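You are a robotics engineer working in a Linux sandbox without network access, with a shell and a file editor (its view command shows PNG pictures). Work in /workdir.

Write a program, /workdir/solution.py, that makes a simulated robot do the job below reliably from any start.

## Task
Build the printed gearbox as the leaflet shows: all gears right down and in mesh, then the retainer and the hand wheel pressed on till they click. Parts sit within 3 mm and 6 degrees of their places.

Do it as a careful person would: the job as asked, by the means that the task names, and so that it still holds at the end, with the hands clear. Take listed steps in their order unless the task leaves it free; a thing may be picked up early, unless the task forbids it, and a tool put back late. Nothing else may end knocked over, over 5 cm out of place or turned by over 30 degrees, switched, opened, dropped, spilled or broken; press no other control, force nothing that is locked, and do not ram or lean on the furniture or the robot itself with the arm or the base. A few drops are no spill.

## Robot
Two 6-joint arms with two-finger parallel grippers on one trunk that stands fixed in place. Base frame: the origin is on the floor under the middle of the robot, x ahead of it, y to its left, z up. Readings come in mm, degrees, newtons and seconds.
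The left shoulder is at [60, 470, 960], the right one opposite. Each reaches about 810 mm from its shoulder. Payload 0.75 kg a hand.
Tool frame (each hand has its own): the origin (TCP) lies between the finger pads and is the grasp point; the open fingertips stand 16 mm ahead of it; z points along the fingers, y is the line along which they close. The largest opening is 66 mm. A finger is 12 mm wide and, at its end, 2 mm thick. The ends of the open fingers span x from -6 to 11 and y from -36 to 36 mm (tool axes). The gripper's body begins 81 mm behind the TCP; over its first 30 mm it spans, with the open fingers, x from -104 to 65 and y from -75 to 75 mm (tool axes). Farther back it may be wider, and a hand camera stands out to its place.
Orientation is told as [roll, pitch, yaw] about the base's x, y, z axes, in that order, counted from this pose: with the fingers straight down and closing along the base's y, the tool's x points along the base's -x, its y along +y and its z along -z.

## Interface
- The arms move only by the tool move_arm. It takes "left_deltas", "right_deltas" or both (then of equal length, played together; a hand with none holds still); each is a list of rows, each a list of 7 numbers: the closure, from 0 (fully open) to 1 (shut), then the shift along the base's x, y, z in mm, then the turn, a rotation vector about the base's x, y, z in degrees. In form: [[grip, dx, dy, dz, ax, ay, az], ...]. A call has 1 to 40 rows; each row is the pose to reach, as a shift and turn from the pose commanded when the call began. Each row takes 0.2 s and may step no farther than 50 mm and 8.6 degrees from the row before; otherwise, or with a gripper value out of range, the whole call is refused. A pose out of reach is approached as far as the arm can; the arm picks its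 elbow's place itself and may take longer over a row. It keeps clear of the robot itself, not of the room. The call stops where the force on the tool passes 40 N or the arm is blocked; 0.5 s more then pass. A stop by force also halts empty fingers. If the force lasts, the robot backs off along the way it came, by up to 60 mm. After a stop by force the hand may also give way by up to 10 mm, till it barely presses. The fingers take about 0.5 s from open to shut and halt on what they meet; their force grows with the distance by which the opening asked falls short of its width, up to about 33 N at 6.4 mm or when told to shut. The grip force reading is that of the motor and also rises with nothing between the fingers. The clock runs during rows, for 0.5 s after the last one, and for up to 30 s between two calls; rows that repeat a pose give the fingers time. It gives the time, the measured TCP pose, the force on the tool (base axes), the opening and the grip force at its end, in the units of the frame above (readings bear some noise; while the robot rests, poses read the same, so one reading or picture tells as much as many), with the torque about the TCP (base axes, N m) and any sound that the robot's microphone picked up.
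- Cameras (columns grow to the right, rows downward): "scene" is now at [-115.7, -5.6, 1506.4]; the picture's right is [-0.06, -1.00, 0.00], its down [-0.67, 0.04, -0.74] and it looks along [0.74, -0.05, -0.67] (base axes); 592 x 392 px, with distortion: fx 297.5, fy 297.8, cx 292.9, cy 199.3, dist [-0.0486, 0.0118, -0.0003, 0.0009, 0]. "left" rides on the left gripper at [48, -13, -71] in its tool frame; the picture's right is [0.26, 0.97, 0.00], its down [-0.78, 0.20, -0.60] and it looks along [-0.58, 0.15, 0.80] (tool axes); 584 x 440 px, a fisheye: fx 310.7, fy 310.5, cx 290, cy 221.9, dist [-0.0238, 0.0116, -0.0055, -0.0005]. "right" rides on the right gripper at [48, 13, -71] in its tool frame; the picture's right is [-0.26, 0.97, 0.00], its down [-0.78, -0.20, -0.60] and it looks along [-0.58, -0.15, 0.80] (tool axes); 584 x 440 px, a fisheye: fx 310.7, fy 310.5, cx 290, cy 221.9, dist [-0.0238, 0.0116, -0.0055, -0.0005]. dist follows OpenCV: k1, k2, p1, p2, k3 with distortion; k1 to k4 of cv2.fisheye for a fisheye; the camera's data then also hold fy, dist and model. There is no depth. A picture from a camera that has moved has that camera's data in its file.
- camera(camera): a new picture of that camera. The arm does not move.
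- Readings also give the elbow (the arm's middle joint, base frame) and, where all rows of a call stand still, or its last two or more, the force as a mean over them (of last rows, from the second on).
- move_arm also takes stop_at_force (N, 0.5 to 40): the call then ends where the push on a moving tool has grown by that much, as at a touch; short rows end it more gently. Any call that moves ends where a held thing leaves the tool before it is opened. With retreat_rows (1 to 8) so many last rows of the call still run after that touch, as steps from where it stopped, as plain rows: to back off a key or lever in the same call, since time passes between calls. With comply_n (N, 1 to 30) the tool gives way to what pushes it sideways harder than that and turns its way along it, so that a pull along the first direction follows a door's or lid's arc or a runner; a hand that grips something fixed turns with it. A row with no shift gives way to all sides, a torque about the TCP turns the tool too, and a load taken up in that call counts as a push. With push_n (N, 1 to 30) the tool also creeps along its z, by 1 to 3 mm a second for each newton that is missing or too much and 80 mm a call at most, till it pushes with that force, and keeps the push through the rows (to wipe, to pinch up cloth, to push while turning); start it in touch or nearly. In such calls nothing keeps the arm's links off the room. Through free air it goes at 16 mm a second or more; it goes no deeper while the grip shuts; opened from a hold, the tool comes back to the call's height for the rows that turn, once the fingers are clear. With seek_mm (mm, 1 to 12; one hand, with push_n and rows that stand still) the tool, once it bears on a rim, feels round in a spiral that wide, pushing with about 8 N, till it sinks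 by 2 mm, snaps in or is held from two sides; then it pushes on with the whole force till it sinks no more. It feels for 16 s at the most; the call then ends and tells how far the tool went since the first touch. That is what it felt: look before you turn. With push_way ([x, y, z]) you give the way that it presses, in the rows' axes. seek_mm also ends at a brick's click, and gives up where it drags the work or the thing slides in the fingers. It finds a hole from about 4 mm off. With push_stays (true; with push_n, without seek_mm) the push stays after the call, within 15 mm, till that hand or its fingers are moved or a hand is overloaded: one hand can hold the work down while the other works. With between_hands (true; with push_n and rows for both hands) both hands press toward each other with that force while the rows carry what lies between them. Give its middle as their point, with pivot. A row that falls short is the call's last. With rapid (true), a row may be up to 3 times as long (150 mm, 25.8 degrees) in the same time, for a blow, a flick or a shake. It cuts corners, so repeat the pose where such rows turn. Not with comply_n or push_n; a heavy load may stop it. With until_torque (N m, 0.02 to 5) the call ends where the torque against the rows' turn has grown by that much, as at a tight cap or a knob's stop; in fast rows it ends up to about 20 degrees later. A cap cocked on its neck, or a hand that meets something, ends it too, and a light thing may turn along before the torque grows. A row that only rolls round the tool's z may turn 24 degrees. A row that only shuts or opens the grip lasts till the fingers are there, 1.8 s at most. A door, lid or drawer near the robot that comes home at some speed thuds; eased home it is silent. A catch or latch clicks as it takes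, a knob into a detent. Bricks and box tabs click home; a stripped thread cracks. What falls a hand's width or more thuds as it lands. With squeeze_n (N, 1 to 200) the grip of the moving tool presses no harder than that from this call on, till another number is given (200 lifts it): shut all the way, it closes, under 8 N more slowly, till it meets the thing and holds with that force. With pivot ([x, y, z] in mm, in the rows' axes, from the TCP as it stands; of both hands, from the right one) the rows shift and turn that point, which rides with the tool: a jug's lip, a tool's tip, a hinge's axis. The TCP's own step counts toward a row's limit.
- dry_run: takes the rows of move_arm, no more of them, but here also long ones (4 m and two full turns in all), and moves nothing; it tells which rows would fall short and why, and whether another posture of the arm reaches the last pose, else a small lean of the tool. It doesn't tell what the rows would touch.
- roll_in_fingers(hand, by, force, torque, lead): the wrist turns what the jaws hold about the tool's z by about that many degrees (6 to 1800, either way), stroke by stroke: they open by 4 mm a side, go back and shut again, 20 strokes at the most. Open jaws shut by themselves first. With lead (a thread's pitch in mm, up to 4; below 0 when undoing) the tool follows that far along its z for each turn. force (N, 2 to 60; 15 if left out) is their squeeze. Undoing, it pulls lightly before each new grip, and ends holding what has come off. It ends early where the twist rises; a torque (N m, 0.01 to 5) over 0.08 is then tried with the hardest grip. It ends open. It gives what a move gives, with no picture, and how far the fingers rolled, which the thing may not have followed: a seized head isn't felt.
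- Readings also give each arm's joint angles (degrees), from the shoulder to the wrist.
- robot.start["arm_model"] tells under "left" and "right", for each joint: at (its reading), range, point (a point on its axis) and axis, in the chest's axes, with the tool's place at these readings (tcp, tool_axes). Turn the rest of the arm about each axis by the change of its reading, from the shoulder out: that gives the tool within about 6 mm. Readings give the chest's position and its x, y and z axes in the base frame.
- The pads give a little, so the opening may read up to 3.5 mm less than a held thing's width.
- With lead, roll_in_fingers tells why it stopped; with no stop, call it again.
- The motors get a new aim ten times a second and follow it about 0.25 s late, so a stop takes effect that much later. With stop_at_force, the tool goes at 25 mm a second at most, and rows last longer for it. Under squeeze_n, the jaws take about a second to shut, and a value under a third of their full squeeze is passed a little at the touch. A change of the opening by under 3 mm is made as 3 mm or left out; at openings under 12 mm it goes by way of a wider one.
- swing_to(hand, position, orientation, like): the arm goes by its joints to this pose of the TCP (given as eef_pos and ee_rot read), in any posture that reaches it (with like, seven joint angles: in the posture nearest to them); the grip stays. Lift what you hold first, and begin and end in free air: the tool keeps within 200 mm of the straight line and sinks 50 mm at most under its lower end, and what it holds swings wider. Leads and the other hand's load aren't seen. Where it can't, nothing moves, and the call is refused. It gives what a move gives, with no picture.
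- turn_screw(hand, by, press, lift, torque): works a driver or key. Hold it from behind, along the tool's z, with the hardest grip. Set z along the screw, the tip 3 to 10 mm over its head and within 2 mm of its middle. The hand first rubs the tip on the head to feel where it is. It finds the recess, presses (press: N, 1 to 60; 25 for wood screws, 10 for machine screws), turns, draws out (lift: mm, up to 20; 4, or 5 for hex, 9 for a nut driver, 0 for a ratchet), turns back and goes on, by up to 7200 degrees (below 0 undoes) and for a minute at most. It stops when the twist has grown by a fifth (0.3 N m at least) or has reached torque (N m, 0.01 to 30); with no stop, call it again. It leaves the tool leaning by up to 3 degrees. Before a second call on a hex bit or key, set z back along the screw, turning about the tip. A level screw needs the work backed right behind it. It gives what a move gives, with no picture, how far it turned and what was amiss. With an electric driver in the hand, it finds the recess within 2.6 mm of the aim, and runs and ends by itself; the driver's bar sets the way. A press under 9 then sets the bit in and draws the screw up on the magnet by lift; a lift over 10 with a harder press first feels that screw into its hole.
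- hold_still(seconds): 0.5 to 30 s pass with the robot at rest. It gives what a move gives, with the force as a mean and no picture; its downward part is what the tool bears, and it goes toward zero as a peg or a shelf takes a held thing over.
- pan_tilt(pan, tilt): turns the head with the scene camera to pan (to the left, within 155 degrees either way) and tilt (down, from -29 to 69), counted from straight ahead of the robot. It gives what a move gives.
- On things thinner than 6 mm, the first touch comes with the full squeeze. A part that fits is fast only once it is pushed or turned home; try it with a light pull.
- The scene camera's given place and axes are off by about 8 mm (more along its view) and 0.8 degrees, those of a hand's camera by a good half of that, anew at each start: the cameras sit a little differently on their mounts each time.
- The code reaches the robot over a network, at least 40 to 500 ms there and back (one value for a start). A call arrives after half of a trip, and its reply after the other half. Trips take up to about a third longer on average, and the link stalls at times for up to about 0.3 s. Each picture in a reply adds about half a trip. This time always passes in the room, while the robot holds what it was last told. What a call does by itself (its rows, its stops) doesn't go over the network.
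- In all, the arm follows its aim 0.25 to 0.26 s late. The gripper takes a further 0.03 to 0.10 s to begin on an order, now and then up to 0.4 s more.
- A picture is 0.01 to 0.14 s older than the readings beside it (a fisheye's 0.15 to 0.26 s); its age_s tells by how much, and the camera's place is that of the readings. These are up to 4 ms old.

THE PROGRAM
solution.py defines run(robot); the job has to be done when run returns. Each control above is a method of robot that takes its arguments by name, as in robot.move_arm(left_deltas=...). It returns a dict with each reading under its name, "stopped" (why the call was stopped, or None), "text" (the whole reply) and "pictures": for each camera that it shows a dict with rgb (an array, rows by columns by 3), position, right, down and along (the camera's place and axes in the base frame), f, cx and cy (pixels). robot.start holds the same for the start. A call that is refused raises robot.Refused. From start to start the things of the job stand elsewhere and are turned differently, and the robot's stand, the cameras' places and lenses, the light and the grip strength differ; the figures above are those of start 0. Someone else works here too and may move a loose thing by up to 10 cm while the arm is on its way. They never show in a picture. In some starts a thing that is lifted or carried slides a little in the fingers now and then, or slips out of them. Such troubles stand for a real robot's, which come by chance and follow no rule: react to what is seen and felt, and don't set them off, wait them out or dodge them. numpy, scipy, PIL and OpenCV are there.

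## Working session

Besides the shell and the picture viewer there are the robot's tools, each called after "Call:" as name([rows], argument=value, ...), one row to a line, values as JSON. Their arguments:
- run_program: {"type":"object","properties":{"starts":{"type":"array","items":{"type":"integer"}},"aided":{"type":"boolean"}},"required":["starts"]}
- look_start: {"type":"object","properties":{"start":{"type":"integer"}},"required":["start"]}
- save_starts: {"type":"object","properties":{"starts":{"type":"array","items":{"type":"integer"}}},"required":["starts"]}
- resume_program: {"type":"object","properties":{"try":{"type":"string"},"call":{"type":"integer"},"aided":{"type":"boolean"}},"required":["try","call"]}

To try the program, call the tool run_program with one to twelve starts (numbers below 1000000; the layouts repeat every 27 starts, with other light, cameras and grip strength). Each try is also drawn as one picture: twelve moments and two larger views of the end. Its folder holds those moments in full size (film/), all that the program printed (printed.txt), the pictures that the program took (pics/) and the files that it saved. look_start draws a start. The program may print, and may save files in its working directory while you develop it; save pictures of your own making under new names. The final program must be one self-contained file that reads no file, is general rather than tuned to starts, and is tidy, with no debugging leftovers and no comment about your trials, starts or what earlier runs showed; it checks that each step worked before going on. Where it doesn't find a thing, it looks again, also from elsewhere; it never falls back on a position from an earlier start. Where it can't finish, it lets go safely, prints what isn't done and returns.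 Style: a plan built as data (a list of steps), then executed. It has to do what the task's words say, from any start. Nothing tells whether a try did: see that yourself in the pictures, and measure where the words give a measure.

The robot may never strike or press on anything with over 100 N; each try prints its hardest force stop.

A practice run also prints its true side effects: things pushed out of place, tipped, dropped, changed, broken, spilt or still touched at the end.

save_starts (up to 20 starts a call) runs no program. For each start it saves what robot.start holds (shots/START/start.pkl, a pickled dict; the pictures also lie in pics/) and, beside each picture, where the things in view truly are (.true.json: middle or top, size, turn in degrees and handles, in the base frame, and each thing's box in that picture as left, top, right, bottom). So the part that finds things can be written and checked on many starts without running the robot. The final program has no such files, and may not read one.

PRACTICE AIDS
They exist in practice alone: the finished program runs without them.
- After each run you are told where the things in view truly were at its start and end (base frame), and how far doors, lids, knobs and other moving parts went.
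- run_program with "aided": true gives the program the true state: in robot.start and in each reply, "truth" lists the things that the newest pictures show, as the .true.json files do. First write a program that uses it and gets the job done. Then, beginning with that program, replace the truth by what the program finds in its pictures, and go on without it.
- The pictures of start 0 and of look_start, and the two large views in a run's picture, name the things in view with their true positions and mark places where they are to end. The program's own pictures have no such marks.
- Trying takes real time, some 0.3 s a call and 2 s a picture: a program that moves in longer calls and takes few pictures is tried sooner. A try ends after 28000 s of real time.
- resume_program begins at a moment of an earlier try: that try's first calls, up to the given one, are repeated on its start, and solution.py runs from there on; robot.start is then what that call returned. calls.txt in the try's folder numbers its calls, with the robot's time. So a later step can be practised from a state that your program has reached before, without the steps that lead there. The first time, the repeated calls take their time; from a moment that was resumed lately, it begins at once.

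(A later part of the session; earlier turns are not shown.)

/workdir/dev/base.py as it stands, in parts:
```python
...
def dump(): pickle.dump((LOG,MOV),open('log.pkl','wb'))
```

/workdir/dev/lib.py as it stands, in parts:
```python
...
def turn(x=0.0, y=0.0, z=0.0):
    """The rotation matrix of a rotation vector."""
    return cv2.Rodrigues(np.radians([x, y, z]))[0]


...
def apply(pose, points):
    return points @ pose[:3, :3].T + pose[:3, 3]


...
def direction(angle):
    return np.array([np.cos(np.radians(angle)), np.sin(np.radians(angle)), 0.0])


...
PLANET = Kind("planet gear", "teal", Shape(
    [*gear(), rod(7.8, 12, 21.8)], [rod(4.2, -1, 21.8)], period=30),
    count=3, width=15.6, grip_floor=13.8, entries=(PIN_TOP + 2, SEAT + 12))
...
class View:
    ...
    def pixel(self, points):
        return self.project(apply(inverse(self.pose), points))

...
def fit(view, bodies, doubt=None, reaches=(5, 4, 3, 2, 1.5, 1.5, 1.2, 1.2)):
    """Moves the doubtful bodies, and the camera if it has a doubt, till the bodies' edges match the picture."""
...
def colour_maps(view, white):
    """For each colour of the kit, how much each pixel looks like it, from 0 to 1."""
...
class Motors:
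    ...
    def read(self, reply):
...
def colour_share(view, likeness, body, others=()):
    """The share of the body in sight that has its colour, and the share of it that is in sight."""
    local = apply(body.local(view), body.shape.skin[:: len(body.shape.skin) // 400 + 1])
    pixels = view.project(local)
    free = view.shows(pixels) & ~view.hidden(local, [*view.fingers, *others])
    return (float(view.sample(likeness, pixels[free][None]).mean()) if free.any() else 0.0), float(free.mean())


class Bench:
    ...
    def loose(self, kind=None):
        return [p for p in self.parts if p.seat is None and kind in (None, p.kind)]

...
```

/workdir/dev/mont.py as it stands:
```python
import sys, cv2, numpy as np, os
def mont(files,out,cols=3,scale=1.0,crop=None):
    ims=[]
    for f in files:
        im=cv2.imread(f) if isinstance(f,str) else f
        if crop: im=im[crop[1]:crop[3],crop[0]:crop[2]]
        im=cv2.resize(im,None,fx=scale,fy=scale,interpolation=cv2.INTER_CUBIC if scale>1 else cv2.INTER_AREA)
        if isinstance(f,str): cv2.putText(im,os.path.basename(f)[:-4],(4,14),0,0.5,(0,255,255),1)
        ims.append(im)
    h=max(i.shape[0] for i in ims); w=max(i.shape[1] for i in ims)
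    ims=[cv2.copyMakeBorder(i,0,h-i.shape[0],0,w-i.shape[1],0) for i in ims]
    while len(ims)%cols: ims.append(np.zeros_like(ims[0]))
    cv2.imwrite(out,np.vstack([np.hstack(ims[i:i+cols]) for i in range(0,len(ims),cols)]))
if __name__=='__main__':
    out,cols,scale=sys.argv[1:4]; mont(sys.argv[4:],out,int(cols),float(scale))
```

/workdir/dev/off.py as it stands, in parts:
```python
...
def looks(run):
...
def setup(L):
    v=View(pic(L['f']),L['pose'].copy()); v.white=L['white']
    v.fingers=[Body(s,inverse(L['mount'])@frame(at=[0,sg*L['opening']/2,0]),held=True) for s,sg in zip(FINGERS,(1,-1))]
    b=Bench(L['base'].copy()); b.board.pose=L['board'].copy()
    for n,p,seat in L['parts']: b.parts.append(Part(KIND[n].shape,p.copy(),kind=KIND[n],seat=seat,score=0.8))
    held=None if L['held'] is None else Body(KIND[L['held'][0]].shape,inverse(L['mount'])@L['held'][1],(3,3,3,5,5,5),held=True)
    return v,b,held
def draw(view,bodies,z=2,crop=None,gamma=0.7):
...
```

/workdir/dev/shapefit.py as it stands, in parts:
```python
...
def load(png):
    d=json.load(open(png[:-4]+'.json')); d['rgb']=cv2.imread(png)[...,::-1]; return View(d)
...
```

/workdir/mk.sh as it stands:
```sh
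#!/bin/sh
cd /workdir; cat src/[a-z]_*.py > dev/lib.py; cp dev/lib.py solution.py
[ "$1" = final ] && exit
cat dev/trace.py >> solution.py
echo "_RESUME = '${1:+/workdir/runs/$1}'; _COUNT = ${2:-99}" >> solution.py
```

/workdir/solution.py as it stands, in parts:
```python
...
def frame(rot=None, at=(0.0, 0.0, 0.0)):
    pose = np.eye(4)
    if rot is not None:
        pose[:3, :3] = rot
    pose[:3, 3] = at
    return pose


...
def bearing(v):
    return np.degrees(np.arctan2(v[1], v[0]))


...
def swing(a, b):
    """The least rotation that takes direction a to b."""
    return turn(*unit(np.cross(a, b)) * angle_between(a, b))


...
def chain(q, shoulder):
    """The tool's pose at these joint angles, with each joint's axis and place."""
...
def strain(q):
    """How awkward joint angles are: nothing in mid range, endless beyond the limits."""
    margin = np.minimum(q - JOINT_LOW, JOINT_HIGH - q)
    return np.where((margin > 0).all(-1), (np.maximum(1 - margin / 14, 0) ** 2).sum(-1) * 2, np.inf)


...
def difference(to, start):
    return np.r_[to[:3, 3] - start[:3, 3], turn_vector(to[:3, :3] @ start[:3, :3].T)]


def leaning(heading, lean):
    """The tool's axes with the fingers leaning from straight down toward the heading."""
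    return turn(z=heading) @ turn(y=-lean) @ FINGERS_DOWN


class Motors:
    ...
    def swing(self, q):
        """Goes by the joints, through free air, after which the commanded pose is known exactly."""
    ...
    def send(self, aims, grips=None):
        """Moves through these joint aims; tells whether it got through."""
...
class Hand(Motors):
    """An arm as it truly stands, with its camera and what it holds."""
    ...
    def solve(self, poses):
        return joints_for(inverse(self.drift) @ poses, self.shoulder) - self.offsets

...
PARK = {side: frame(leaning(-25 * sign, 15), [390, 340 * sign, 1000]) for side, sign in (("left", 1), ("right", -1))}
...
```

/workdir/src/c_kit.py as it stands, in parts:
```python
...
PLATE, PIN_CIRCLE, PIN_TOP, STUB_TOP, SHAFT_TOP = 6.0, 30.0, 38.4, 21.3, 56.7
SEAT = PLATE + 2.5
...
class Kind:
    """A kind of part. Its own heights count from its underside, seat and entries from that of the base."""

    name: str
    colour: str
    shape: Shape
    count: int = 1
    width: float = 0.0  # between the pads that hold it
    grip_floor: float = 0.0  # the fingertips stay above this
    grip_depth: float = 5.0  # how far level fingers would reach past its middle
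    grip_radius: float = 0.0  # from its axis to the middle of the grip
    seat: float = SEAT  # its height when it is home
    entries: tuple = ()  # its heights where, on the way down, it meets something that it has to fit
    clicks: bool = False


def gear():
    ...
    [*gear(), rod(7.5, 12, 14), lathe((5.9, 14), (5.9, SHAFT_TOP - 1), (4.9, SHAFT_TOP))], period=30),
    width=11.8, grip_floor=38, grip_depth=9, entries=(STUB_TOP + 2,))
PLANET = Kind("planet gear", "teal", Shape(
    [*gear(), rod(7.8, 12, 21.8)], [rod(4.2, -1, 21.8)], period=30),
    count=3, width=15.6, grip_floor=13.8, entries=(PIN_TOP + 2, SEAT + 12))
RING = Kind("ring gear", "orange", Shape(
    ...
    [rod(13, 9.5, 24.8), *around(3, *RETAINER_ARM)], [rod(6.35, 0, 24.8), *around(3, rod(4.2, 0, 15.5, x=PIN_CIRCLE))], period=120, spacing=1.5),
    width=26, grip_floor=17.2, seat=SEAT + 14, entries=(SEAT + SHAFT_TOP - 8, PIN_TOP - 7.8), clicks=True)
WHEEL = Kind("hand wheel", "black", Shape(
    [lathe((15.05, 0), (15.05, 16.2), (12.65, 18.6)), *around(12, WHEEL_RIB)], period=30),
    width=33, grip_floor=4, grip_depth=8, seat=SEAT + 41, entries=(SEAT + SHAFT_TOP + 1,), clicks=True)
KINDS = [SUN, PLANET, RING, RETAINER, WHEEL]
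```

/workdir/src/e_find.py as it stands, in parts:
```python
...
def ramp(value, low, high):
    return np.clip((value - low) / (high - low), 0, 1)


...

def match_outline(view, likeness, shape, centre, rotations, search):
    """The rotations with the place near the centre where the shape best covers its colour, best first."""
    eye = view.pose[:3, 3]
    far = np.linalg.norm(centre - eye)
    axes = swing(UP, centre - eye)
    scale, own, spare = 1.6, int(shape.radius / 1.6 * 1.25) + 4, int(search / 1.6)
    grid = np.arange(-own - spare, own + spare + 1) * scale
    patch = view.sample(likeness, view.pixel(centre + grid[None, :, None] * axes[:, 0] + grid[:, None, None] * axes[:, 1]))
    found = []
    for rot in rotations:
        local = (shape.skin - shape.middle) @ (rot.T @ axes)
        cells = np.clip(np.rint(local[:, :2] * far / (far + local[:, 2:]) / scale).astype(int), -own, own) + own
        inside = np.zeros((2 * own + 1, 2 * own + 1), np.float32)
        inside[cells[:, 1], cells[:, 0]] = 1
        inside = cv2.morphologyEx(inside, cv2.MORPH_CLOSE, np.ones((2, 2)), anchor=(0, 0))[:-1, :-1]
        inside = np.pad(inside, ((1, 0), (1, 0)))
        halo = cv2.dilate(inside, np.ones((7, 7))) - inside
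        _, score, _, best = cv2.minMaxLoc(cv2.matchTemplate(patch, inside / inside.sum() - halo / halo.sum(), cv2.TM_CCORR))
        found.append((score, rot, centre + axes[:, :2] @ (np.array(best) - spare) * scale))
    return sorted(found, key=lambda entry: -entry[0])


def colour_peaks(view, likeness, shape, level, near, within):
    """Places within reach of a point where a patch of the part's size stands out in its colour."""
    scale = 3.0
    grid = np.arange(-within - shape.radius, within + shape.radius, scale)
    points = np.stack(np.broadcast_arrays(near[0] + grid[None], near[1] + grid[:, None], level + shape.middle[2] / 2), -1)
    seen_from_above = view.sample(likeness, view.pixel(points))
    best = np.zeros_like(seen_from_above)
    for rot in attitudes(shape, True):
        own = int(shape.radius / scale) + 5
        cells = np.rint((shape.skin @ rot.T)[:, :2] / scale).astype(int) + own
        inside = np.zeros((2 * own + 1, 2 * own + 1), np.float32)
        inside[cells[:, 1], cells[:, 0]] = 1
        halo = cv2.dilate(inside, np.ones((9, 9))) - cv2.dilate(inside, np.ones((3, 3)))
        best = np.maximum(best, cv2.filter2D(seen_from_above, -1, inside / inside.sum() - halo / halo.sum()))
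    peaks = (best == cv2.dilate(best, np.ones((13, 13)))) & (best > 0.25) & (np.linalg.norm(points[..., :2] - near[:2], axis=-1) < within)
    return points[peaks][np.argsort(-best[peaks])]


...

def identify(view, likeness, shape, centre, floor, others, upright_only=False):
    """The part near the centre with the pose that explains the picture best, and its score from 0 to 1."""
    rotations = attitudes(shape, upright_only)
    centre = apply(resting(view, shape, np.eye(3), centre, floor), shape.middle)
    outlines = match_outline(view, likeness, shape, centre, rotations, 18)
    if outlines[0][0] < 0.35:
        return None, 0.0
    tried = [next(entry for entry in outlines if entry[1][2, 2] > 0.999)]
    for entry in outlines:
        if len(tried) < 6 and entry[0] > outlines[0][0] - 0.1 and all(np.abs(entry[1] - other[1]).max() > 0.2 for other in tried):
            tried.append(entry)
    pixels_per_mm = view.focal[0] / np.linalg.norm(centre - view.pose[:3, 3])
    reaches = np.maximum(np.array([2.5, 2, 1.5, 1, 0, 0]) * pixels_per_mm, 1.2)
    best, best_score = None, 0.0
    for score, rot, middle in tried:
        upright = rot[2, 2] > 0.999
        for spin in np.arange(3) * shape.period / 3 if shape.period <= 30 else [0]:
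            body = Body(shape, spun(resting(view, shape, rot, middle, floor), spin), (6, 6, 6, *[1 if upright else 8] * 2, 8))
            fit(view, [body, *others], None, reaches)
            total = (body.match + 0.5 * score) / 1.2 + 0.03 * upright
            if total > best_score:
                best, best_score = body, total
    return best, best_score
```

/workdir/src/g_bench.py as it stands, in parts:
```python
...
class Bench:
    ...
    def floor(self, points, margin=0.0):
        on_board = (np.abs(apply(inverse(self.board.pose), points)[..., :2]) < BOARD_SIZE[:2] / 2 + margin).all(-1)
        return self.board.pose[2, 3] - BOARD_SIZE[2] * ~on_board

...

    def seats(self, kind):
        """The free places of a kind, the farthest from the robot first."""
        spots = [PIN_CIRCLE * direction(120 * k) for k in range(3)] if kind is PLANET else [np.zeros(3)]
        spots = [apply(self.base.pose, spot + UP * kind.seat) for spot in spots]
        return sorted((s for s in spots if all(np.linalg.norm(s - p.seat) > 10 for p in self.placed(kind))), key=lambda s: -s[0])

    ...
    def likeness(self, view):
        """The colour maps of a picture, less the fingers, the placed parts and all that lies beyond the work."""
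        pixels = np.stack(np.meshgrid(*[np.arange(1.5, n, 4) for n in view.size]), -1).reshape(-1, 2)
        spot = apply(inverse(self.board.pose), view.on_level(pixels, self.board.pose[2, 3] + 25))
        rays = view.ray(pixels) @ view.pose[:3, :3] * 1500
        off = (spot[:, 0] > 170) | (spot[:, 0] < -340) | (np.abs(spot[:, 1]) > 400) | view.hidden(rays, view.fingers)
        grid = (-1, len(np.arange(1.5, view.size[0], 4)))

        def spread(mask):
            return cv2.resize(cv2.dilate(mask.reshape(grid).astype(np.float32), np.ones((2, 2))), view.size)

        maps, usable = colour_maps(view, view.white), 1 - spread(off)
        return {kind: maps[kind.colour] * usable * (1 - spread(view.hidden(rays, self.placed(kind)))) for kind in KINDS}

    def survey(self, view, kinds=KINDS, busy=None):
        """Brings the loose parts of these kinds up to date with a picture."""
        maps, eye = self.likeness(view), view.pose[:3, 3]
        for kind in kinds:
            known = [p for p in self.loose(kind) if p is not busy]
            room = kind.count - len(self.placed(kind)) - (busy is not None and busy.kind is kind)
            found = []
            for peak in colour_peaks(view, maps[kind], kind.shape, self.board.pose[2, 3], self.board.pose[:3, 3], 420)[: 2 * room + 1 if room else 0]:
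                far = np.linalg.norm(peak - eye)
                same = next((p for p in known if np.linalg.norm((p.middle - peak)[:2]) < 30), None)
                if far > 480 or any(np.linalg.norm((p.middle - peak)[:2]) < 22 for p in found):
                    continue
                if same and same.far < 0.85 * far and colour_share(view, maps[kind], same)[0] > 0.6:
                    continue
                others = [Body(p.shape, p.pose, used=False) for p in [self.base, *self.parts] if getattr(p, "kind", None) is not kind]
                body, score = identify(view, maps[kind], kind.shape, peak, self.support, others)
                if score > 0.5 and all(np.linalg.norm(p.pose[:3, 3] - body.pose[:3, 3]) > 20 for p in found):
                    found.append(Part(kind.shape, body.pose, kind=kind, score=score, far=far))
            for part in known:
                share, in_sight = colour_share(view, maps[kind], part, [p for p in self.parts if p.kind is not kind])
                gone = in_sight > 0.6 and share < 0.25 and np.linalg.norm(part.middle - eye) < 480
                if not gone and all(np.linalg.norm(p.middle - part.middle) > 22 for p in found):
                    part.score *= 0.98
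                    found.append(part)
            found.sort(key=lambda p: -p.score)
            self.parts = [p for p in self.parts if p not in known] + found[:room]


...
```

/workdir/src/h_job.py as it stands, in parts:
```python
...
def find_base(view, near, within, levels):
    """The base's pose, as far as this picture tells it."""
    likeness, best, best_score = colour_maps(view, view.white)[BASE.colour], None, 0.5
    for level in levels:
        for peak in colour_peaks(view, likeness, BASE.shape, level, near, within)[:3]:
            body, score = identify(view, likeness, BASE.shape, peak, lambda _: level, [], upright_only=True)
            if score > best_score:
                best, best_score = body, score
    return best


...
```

```bash
cd /workdir/dev && cat > t41.py <<'E'
from off import *
L=looks('011_start3'); print(list(L))
ims=[]
for c in (52,56):
    v,b,h=setup(L[c])
    p=min(b.loose(PLANET),key=lambda p:np.linalg.norm(p.middle-[473,-201,760]))
    if c==56:
        p.doubt=(3,3,3,.5,.5,4); fit(v,[p],None,(8,6,4,3,2,1.5,1.2)); print(p.match,p.seen,p.pose[:3,3],colour_share(v,colour_maps(v,v.white)['teal'],p), v.white)
    ims.append(draw(v,[p],2))
    ims.append(cv2.resize(cv2.cvtColor((colour_maps(v,v.white)['teal']*255).astype(np.uint8),cv2.COLOR_GRAY2BGR),None,fx=2,fy=2))
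    px=v.pixel(p.middle).astype(int); print(v.rgb[px[1]-20:px[1]+20:8,px[0]-20:px[0]+20:8].reshape(5,-1))
mont(ims,'/workdir/v/m.png',2,0.7)
E
python t41.py
```

```text
[7, 9, 11, 13, 16, 18, 20, 22, 25, 27, 31, 34, 36, 38, 40, 42, 44, 49, 52, 56]
[[ 5. 19. 10.  1.  6.  5.  0.  9.  7. 17. 32. 26.  0.  5.  3.]
 [ 0. 11.  8. 13. 41. 37.  1. 28. 26.  2. 27. 25.  1. 25. 22.]
 [ 6. 30. 27.  2. 24. 22.  2. 18. 15.  2. 12.  8.  0.  7.  3.]
 [ 7. 35. 33.  3. 31. 29.  4. 27. 23.  7. 21. 14.  6. 15.  9.]
 [25. 51. 46.  3. 38. 34.  2. 31. 26.  6. 33. 28.  4. 17. 11.]]
0.549908603005486 469 [ 473.62 -201.22  751.04] (0.41304463148117065, 1.0) [179.13 154.42 136.91]
[[ 9. 21. 15.  1.  6.  3.  2.  3.  1.  0. 26. 26.  1. 13.  7.]
 [ 6. 18. 14.  0.  5.  3.  3. 10.  6.  0.  5.  2.  0.  3.  1.]
 [ 4. 10.  7.  6. 11.  7.  0.  3.  2.  6.  9.  4.  2.  4.  1.]
 [ 6. 11.  7.  1.  5.  4.  3. 10.  5.  6. 12.  6.  4.  8.  3.]
 [10. 15.  7.  4.  8.  3.  4. 13.  7.  6. 14.  8.  3.  9.  4.]]
```

View /workdir/v/m.png

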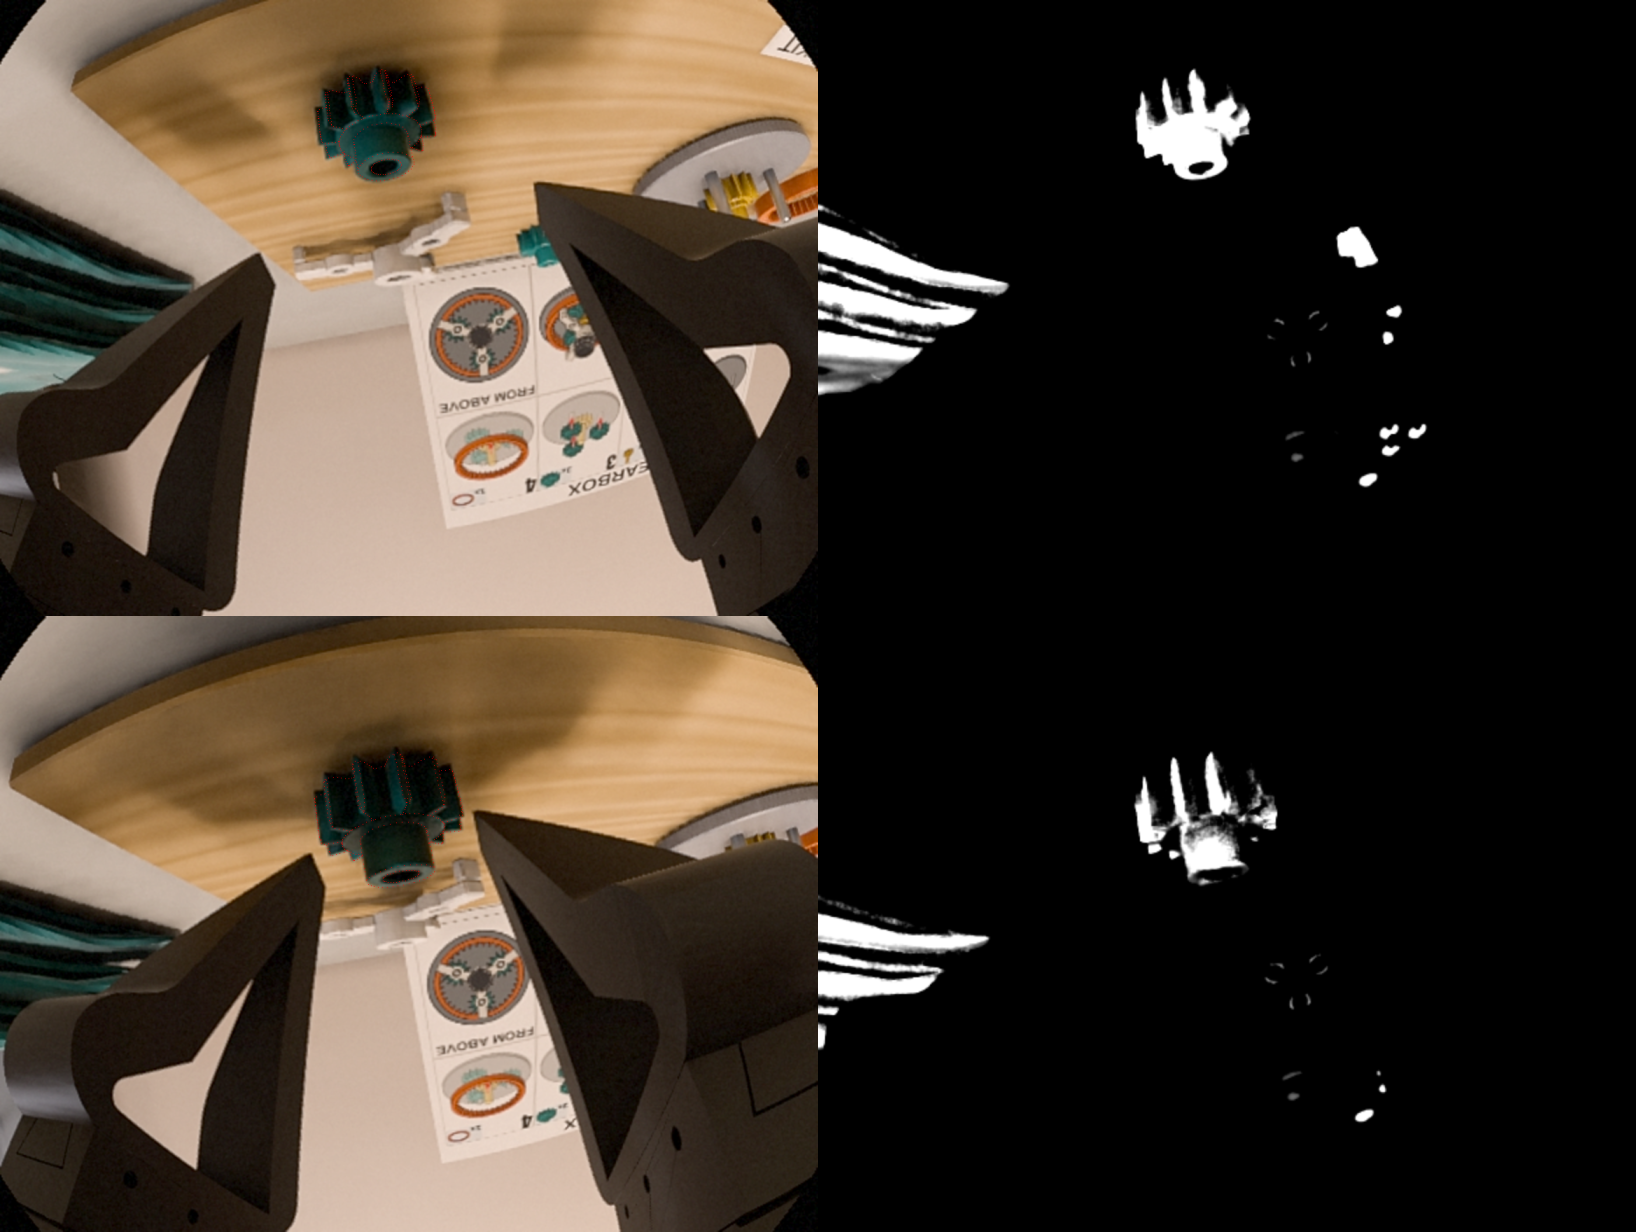

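```bash
cd /workdir && cat > dev/ed.py <<'E'
def sub(f,a,b):
    f='/workdir/'+f; s=open(f).read(); assert s.count(a)==1,(f,a,s.count(a)); open(f,'w').write(s.replace(a,b))
def between(f,a,b,new):
    f='/workdir/'+f; s=open(f).read(); i=s.index(a); j=s.index(b,i) if b else len(s); open(f,'w').write(s[:i]+new+s[j:])
E
cd dev && python - <<'E'
from ed import *
between('src/e_find.py','    return {\n        "teal"','def match_outline','''    teal = ramp((g - r) / top, 0.15, 0.35) * ramp(top, 0.05, 0.1)
    near_teal = cv2.dilate(ramp(cv2.blur(teal, (3, 3)), 0.4, 0.8), cv2.getStructuringElement(cv2.MORPH_ELLIPSE, (19, 19)))
    return {
        "teal": np.maximum(teal, near_teal * ramp(top, 0.16, 0.11) * ramp(r / top, 1.05, 0.85)),
        "orange": ramp(g / r, 0.68, 0.58) * ramp(warmth, 0.45, 0.6) * ramp(top, 0.1, 0.2),
        "yellow": ramp((g - b) / top, 0.34, 0.48) * ramp(g / r, 0.56, 0.66) * ramp(g / r, 1.15, 1.0) * ramp(top, 0.1, 0.2),
        "black": np.maximum(ramp(top, 0.33, 0.22), plain * ramp(top, 0.62, 0.5)) * ramp((g - r) / top, 0.3, 0.15) * (1 - near_teal),
        "white": plain * ramp(top, 0.35, 0.55),
        "grey": plain * ramp(top, 0.25, 0.4),
    }


def attitudes(shape, tilts=()):
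    """Rotations of a shape: upright, and tilted by these angles in every direction."""
    spins = np.arange(0, shape.period, 7.5) if shape.period > 30 else [0]
    result = [turn(z=spin) for spin in spins]
    for tilt in tilts:
        ways = np.linspace(0, 360, int(20 * np.sin(np.radians(tilt)) + 1.5), endpoint=False)
        result += [turn(*direction(way) * tilt) @ turn(z=spin) for way in ways for spin in spins]
    return result


''')
sub('src/e_find.py','attitudes(shape, True)','attitudes(shape)')
sub('src/e_find.py','others, upright_only=False):','others=(), tilts=()):')
sub('src/e_find.py','attitudes(shape, upright_only)','attitudes(shape, tilts)')
sub('src/h_job.py',', lambda _: level, [], upright_only=True)',', lambda _: level)')
sub('src/c_kit.py','    clicks: bool = False\n','    clicks: bool = False\n    rests: tuple = (180,)  # the tilts, besides upright, at which it can lie on a level floor\n')
sub('src/c_kit.py','entries=(STUB_TOP + 2,))','entries=(STUB_TOP + 2,), rests=(104,))')
sub('src/c_kit.py','entries=(PIN_TOP + 2, SEAT + 12))','entries=(PIN_TOP + 2, SEAT + 12), rests=(90, 127, 180))')
sub('src/c_kit.py','PIN_TOP - 7.8), clicks=True)','PIN_TOP - 7.8), clicks=True, rests=(163, 180))')
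sub('src/c_kit.py','SHAFT_TOP + 1,), clicks=True)','SHAFT_TOP + 1,), clicks=True, rests=(90, 180))')
sub('src/g_bench.py','''    def seats(self''','''    def tilts(self, kind, point):
        """The tilts at which a part may lie here: more of them where the board's edge or a thing can prop it."""
        reach = kind.shape.radius + 8
        near = [b for b in [self.base, *self.parts] if getattr(b, "kind", None) is not kind]
        propped = self.floor(point, reach) != self.floor(point, -reach) or any(
            np.linalg.norm((apply(b.pose, b.shape.corners) - point)[:, :2], axis=1).min() < reach - 8 for b in near)
        return kind.rests + (() if not propped else (12, 24) if reach > 50 else (14, 28, 42, 65, 90))

    def seats(self''')
sub('src/g_bench.py','peak, self.support, others)','peak, self.support, others, self.tilts(kind, peak))\n                score -= max(far - 250, 0) / 1000')
E
cd .. && ./mk.sh 011_start3/snap_049_step.pkl && cd dev && python t41.py | grep -v '^ *\[' 
```

```text
0.549908603005486 469 [ 473.62 -201.22  751.04] (0.7521980404853821, 1.0) [179.13 154.42 136.91]
```

Call:
resume_program(try="011_start3", call=49, aided=true)

```text
start 3: the program ran to its end; ended at 179 s after 30 calls; force stops 0; side effects: gb planet1 is still touched; picture: runs/012_start3/film.png
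truly, at the start (base frame, mm): sun gear middle [437.0, 183.0, 779.0], turned 179.0 degrees; planet gear middle [405.0, -97.0, 752.0], turned 91.0 degrees; planet gear middle [472.0, -205.0, 762.0], turned -73.0 degrees; planet gear middle [628.0, -115.0, 762.0], turned -56.0 degrees; ring gear middle [606.0, 140.0, 757.0], turned -78.0 degrees; three-armed retainer middle [600.0, -206.0, 763.0], turned -70.0 degrees; hand wheel middle [503.0, 115.0, 759.0], turned 8.0 degrees; gearbox base middle [555.0, -10.0, 771.0], turned -90.0 degrees; gearbox kit board middle [550.0, -10.0, 745.0], turned -90.0 degrees; folded teal t-shirt middle [522.0, -450.0, 792.0], turned -90.0 degrees; teal t-shirt middle [565.0, 474.0, 779.0], its own corners (two of the hem, then the upper outer ends) [[560.0, 393.0, 746.0], [542.0, 469.0, 745.0], [663.0, 490.0, 745.0], [492.0, 413.0, 747.0]], the middle of its top edge [618.0, 564.0, 745.0], 17% lying open; folded teal t-shirt middle [533.0, -451.0, 771.0], turned -89.0 degrees; washing tub middle [575.0, 465.0, 770.0], turned 0.0 degrees; folded teal t-shirt middle [525.0, -447.0, 750.0], turned -91.0 degrees
truly, at the end (base frame, mm): sun gear middle [557.0, -12.0, 789.0], turned 147.0 degrees; planet gear middle [405.0, -97.0, 752.0], turned 91.0 degrees; planet gear middle [591.0, -7.0, 804.0], turned -71.0 degrees; planet gear middle [628.0, -115.0, 762.0], turned -56.0 degrees; ring gear middle [606.0, 140.0, 757.0], turned -78.0 degrees; three-armed retainer middle [600.0, -206.0, 763.0], turned -70.0 degrees; hand wheel middle [503.0, 115.0, 759.0], turned 8.0 degrees; gearbox base middle [557.0, -12.0, 771.0], turned -91.0 degrees; gearbox kit board middle [550.0, -10.0, 745.0], turned -90.0 degrees; gearbox leaflet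 middle [814.0, -5.0, 873.0], turned -92.0 degrees; teal t-shirt middle [565.0, 474.0, 779.0], its own corners (two of the hem, then the upper outer ends) [[560.0, 393.0, 746.0], [542.0, 469.0, 745.0], [663.0, 490.0, 745.0], [492.0, 413.0, 747.0]], the middle of its top edge [618.0, 564.0, 745.0], 17% lying open; washing tub middle [575.0, 465.0, 770.0], turned 0.0 degrees; folded teal t-shirt middle [522.0, -450.0, 792.0], turned -90.0 degrees; folded teal t-shirt middle [525.0, -447.0, 750.0], turned -91.0 degrees; folded teal t-shirt middle [533.0, -451.0, 771.0], turned -89.0 degrees
**k)
             ~^^^^^^^^^
  File "solution.py", line 1375, in miss
    return difference(self.sight(move.hand), self.goal_for(move))
                      ~~~~~~~~~~^^^^^^^^^^^
  File "solution.py", line 1305, in sight
    if self.anchor(view, self.weigh_up(hand, view, thorough)):
                         ~~~~~~~~~~~~~^^^^^^^^^^^^^^^^^^^^^^
  File "solution.py", line 1489, in g
    try: r = f(*a, **k)
             ~^^^^^^^^^
  File "solution.py", line 1298, in weigh_up
    raise Trouble(f"the {part.kind.name} is not in the fingers")
<run_path>.Trouble: the planet gear is not in the fingers
```

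```bash
cd /workdir/runs/012_start3 && grep '^\[' trace.txt | cut -c1-260; ls
```

```text
[49 80+0s] == first planet gear onto a tall pin
[49 95+0s] plan right planet [ 474.5 -200.4  750.5] tilt 0 yaw 16 s0.94 d270 cost 3.6 pick hd 8 ln 45 open 38 -> home [585.8  -5.8 760.5] hd 10 ln 45 q [ 49.  65.  43. -43.  43.  67.]
[52 101+15s] plan right planet [ 473.9 -201.3  750.9] tilt 1 yaw 17 s0.83 d130 cost 3.3 pick hd 9 ln 46 open 38 -> home [585.8  -5.8 760.5] hd 10 ln 45 q [ 49.  65.  43. -43.  43.  67.]
[65 102+34s] held planet gear m0.57 open 14.8 change [-0.1 -0.  -0.4 -1.  -1.5 -0.1] tip in part [ 3.8 -0.7 17. ]
[67 102+42s]   miss [-3.8 -5.4 33.7 -1.3  2.1 -0.4] m0.61 b0.75/391 0.55 F [-5.  -5.4  1.2] slip [-0.1  0.  -0.3  0.5  1.2 -0.2] TRUE [27. -6. 56.] tilt 3 yaw -72.0 base [556.0, -10.0] -90.0
[67 102+42s]  steer 35.9
[69 102+45s]   miss [ 3.4 -0.4 39.8  0.1  1.5 -0.3] m0.58 b0.79/288 0.60 F [1.8 1.7 0.8] slip [-0.1  0.  -0.   0.3  1.7  0.1] TRUE [34. -1. 62.] tilt 1 yaw -72.0 base [556.0, -10.0] -90.0
[69 102+45s]  steer 35.4
[71 102+48s]   miss [ 0.1  0.6 31.4 -0.5 -0.5  0.4] m0.63 b0.78/387 0.55 F [ 6.5  6.8 -3.4] slip [ 0.  -0.  -0.  -0.6 -0.6 -0. ] TRUE [30.  0. 54.] tilt 1 yaw -72.0 base [556.0, -10.0] -90.0
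[72 102+75s] SAID ['the right tool went since the first touch: [-2.8, -6.1, -7.7]', 'stopped in row 5 (right hand): it sank and bears again, or is held from two sides; CM']
[72 102+75s]   seek -> [0.6 1.5 0.4] lead [-0.  -2.1  0.4 -0.7 -0.6  0.7]
[73 102+76s]   miss [ 0.1  0.4 24.6  1.2 -0.1  3.7] m0.57 b0.69/443 0.44 F [0.6 1.5 0.4] slip [-1.4  0.1  0.3  0.3  2.5  3.5] TRUE [31.  0. 47.] tilt 2 yaw -71.0 base [556.0, -12.0] -91.0
[73 102+76s]  steer 16.0
[75 102+80s]   miss [ 1.1  3.3 35.8  0.5  0.9 -1.2] m0.65 b0.77/322 0.54 F [-3.8 -5.1  0.6] slip [ 0.  -0.1  0.  -0.   2.4 -2.2] TRUE [32.  3. 58.] tilt 1 yaw -74.0 base [557.0, -12.0] -91.0
[75 102+80s]  steer 15.5
[77 102+85s]   miss [ 3.7  4.9 32.1  0.2 -0.6  0.8] m0.60 b0.74/339 0.54 F [1.1 1.7 3.3] slip [-0.3  0.1 -0.  -0.1  0.9  0.8] TRUE [34.  5. 54.] tilt 1 yaw -72.0 base [557.0, -12.0] -91.0
[77 102+85s]  steer 15.0
[79 102+92s] TROUBLE in weigh_up the planet gear is not in the fingers
[79 102+92s] TROUBLE in miss the planet gear is not in the fingers
[79 102+92s] TROUBLE in deliver the planet gear is not in the fingers
[79 102+92s] end
calls.txt
film
film.png
ov_065_held.jpg
ov_067_miss.jpg
ov_069_miss.jpg
ov_071_miss.jpg
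ov_073_miss.jpg
ov_075_miss.jpg
ov_077_miss.jpg
pics
printed.txt
snap_049_step.pkl
snap_065_deliver.pkl
solution.py
states.pkl
trace.txt
```

```bash
cd /workdir && python - <<'E'
import pickle
s=pickle.load(open('shots/3/start.pkl','rb'))
print(s['arm_model']['right'])
E
ls dev; grep -l "67\b" dev/*.py | head; cat runs/012_start3/calls.txt | tail -12; cd dev; python -c "
from mont import mont
r='../runs/012_start3/'
mont([r+'ov_071_miss.jpg',r+'ov_073_miss.jpg'],'../v/m.png',2,1.0)"
```

```text
{'at': [-38.0, 1.77, 0.0, 87.59, -0.03, 92.22, -37.95], 'range': [[-175.0, 175.0], [-104.0, 70.0], [0.0, 0.0], [2.0, 178.0], [-175.0, 175.0], [-105.0, 126.0], [-175.0, 175.0]], 'point': [[60.0, -470.0, -48.0], [60.0, -470.0, 0.0], [60.0, -470.0, 0.0], [114.2, -512.3, 298.0], [271.8, -635.5, 300.3], [350.6, -697.0, 301.4], [348.3, -695.3, 196.7]], 'axis': [[0.0, 0.0, 1.0], [0.6157, 0.788, 0.0], [0.0, 0.0, 0.0], [0.6157, 0.788, 0.0], [0.7879, -0.6156, 0.0112], [0.6157, 0.788, -0.0004], [-0.022, 0.0166, -0.9996]], 'slides': [False, False, False, False, False, False, False], 'tcp': [346.3, -693.7, 101.7], 'tool_axes': [[-0.9998, 0.0015, 0.0212], [0.0019, 0.9999, 0.0166], [-0.0212, 0.0166, -0.9996]]}
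base.py
cam.py
cams.pkl
ed.py
items.pkl
items2.pkl
kin.py
lib.py
mont.py
off.py
shapefit.py
shapes.py
t1.py
t10.py
t11.py
t12.py
t13.py
t14.py
t15.py
t16.py
t17.py
t18.py
t2.py
t3.py
t4.py
t40.py
t41.py
t5.py
t6.py
t7.py
t8.py
t9.py
trace.py
x1.py
x2.py
zoom.py
dev/lib.py
68 160.5 s move_arm
69 160.6 s camera
70 162.5 s move_arm
71 162.6 s camera
72 172.7 s move_arm
73 172.8 s camera
74 174.8 s move_arm
75 174.9 s camera
76 177.0 s move_arm
77 177.1 s camera
78 179.2 s move_arm
79 179.3 s camera
```

View /workdir/v/m.png

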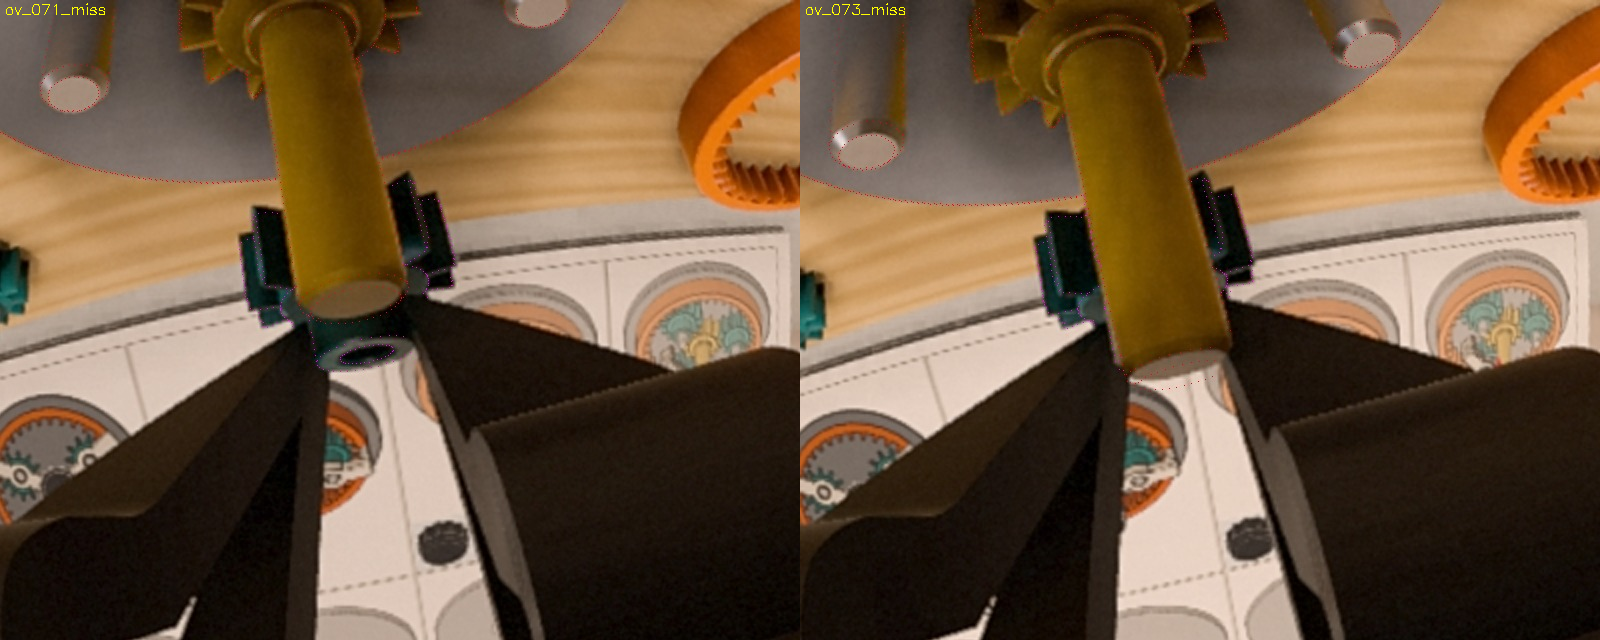

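```bash
cd /workdir && ./mk.sh final && cat >> solution.py <<'E'


def run(robot):
    import pickle
    rng = np.random.default_rng(1)
    hands = [Hand(robot, s) for s in ('left', 'right')]
    log = []
    def rec(h, tag):
        log.append((h.side, tag, h.aim.copy(), h.q.copy(), h.force.copy(), np.array(h.reply[h.side + '_wrist_torque']), h.shoulder))
    for h in hands:
        rec(h, 'start'); h.swing(h.solve(PARK[h.side])); rec(h, 'swing')
    for h in hands:
        n = 0
        while n < 22:
            p = np.array([rng.uniform(380, 590), h.outward * rng.uniform(-40, 250), rng.uniform(885, 930)])
            q = h.solve(frame(leaning(bearing(p - h.shoulder) + rng.uniform(-35, 35), rng.uniform(10, 45)), p))
            if strain(q) > 2.5: continue
            n += 1
            h.send([q] * 3); rec(h, 'big')
            for k in range(2):
                d = np.array([1, 3.2, 1.5, 1.5, 1.5, 1.5]) * (rng.choice([-1, 1], 6) if k == 0 else -np.sign(d))
                if k == 0: d[1] = -3.2
                a = h.aim.copy(); h.send([a + d * s for s in (0.4, 0.8, 1, 1, 1)]); rec(h, 'small')
            if n in (8, 16):
                a = h.aim + [0, -6, 0, 0, 0, 0]
                rows = [[h.grip, *difference(chain(h.aim + (a - h.aim) * s, h.shoulder)[0], chain(h.aim, h.shoulder)[0])] for s in (.3, .6, 1)]
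                h.read(robot.move_arm(**{h.side + '_deltas': rows}, stop_at_force=0.5)); print(h.reply['stopped'])
                h.aim = h.q.copy() if h.reply['stopped'] else a; rec(h, 'CM')
                h.send([h.aim] * 3); rec(h, 'zero')
                for sg in (-1, 1):
                    a = h.aim.copy(); h.send([a + sg * np.array([1, 3.2, 1.5, 1.5, 1.5, 1.5]) * s for s in (0.4, 0.8, 1, 1, 1)]); rec(h, 'small')
        h.swing(h.solve(PARK[h.side])); rec(h, 'swing')
    pickle.dump(log, open('log.pkl', 'wb'))
E
```

```text
(no output)
```

Call:
run_program(starts=[3,20], aided=true)

```text
start 3: the program crashed; ended at 15 s after 9 calls; force stops 0; side effects: none; picture: runs/013_start3/film.png
truly, at the start (base frame, mm): sun gear middle [437.0, 183.0, 779.0], turned 179.0 degrees; planet gear middle [405.0, -97.0, 752.0], turned 91.0 degrees; planet gear middle [472.0, -205.0, 762.0], turned -73.0 degrees; planet gear middle [628.0, -115.0, 762.0], turned -56.0 degrees; ring gear middle [606.0, 140.0, 757.0], turned -78.0 degrees; three-armed retainer middle [600.0, -206.0, 763.0], turned -70.0 degrees; hand wheel middle [503.0, 115.0, 759.0], turned 8.0 degrees; gearbox base middle [555.0, -10.0, 771.0], turned -90.0 degrees; gearbox kit board middle [550.0, -10.0, 745.0], turned -90.0 degrees; folded teal t-shirt middle [522.0, -450.0, 792.0], turned -90.0 degrees; teal t-shirt middle [565.0, 474.0, 779.0], its own corners (two of the hem, then the upper outer ends) [[560.0, 393.0, 746.0], [542.0, 469.0, 745.0], [663.0, 490.0, 745.0], [492.0, 413.0, 747.0]], the middle of its top edge [618.0, 564.0, 745.0], 17% lying open; folded teal t-shirt middle [533.0, -451.0, 771.0], turned -89.0 degrees; washing tub middle [575.0, 465.0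, 770.0], turned 0.0 degrees; folded teal t-shirt middle [525.0, -447.0, 750.0], turned -91.0 degrees
truly, at the end (base frame, mm): sun gear middle [437.0, 183.0, 779.0], turned 179.0 degrees; planet gear middle [405.0, -97.0, 752.0], turned 91.0 degrees; planet gear middle [472.0, -205.0, 762.0], turned -73.0 degrees; planet gear middle [628.0, -115.0, 762.0], turned -56.0 degrees; ring gear middle [606.0, 140.0, 757.0], turned -78.0 degrees; three-armed retainer middle [600.0, -206.0, 763.0], turned -70.0 degrees; hand wheel middle [503.0, 115.0, 759.0], turned 8.0 degrees; gearbox base middle [555.0, -10.0, 771.0], turned -90.0 degrees; gearbox kit board middle [550.0, -10.0, 745.0], turned -90.0 degrees; folded teal t-shirt middle [522.0, -450.0, 792.0], turned -90.0 degrees; gearbox leaflet middle [814.0, -5.0, 873.0], turned -92.0 degrees; folded teal t-shirt middle [533.0, -451.0, 771.0], turned -89.0 degrees; folded teal t-shirt middle [525.0, -447.0, 750.0], turned -91.0 degrees; washing tub middle [575.0, 465.0, 770.0], turned 0.0 degrees; teal t-shirt middle [565.0, 474.0, 779.0], its own corners (two of the hem, then the upper outer ends) [[560.0, 393.0, 746.0], [542.0, 469.0, 745.0], [663.0, 490.0, 745.0], [492.0, 413.0, 747.0]], the middle of its top edge [618.0, 564.0, 745.0], 17% lying open
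Traceback (most recent call last):
  File "solution.py", line 1489, in run
    h.send([q] * 3); rec(h, 'big')
    ~~~~~~^^^^^^^^^
  File "solution.py", line 631, in send
    self.read(self.robot.move_arm(**{f"{self.side}_deltas": rows}))
              ~~~~~~~~~~~~~~~~~~~^^^^^^^^^^^^^^^^^^^^^^^^^^^^^^^^^
Refused: row 1 steps farther than a row can; nothing moved

start 20: the program crashed; ended at 17 s after 9 calls; force stops 0; side effects: none; picture: runs/013_start20/film.png
truly, at the start (base frame, mm): sun gear middle [455.0, 131.0, 779.0], turned 135.0 degrees; planet gear middle [475.0, -175.0, 762.0], turned -90.0 degrees; planet gear middle [472.0, -255.0, 762.0], turned -73.0 degrees; planet gear middle [628.0, -165.0, 762.0], turned -56.0 degrees; ring gear middle [580.0, 85.0, 757.0], turned -178.0 degrees; three-armed retainer middle [600.0, -257.0, 763.0], turned -70.0 degrees; hand wheel middle [478.0, 58.0, 759.0], turned -90.0 degrees; gearbox base middle [555.0, -60.0, 771.0], turned -90.0 degrees; gearbox kit board middle [550.0, -60.0, 745.0], turned -90.0 degrees; teal t-shirt middle [565.0, 423.0, 779.0], its own corners (two of the hem, then the upper outer ends) [[561.0, 343.0, 746.0], [542.0, 419.0, 745.0], [664.0, 440.0, 745.0], [492.0, 363.0, 747.0]], the middle of its top edge [618.0, 514.0, 745.0], 17% lying open
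truly, at the end (base frame, mm): sun gear middle [455.0, 131.0, 779.0], turned 135.0 degrees; planet gear middle [475.0, -175.0, 762.0], turned -90.0 degrees; planet gear middle [472.0, -255.0, 762.0], turned -73.0 degrees; planet gear middle [628.0, -165.0, 762.0], turned -56.0 degrees; ring gear middle [580.0, 85.0, 757.0], turned -178.0 degrees; three-armed retainer middle [600.0, -257.0, 763.0], turned -70.0 degrees; hand wheel middle [478.0, 58.0, 759.0], turned -90.0 degrees; gearbox base middle [555.0, -60.0, 771.0], turned -90.0 degrees; gearbox kit board middle [550.0, -60.0, 745.0], turned -90.0 degrees; folded teal t-shirt middle [522.0, -500.0, 792.0], turned -90.0 degrees; folded teal t-shirt middle [533.0, -501.0, 771.0], turned -89.0 degrees; gearbox leaflet middle [847.0, 1.0, 873.0], turned -88.0 degrees; folded teal t-shirt middle [524.0, -498.0, 750.0], turned -91.0 degrees; teal t-shirt middle [565.0, 423.0, 779.0], its own corners (two of the hem, then the upper outer ends) [[561.0, 343.0, 746.0], [542.0, 419.0, 745.0], [664.0, 440.0, 745.0], [492.0, 363.0, 747.0]], the middle of its top edge [618.0, 514.0, 745.0], 17% lying open; washing tub middle [575.0, 415.0, 770.0], turned 0.0 degrees
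Traceback (most recent call last):
  File "solution.py", line 1489, in run
    h.send([q] * 3); rec(h, 'big')
    ~~~~~~^^^^^^^^^
  File "solution.py", line 631, in send
    self.read(self.robot.move_arm(**{f"{self.side}_deltas": rows}))
              ~~~~~~~~~~~~~~~~~~~^^^^^^^^^^^^^^^^^^^^^^^^^^^^^^^^^
Refused: row 1 steps farther than a row can; nothing moved
```

```bash
cd /workdir && sed -n '/^def run(robot):/,$p' solution.py | awk '/import pickle/{f=1} f' > /tmp/body && (echo; echo; echo "def run(robot):"; cat /tmp/body) > dev/x3.py && cd dev && python - <<'E'
from ed import *
between('src/f_arm.py','        paced = [self.aim]\n','    def follow','''        paced, waiting = [self.aim], list(aims)[::-1]
        while waiting:
            gap = difference(chain(waiting[-1], self.shoulder)[0], chain(paced[-1], self.shoulder)[0])
            if np.linalg.norm(gap[:3]) < 46 and np.linalg.norm(gap[3:]) < 8:
                paced.append(waiting.pop())
            else:
                waiting.append((paced[-1] + waiting[-1]) / 2)
        return paced[1:]

''')
E
cd .. && ./mk.sh final && cat dev/x3.py >> solution.py
```

```text
(no output)
```

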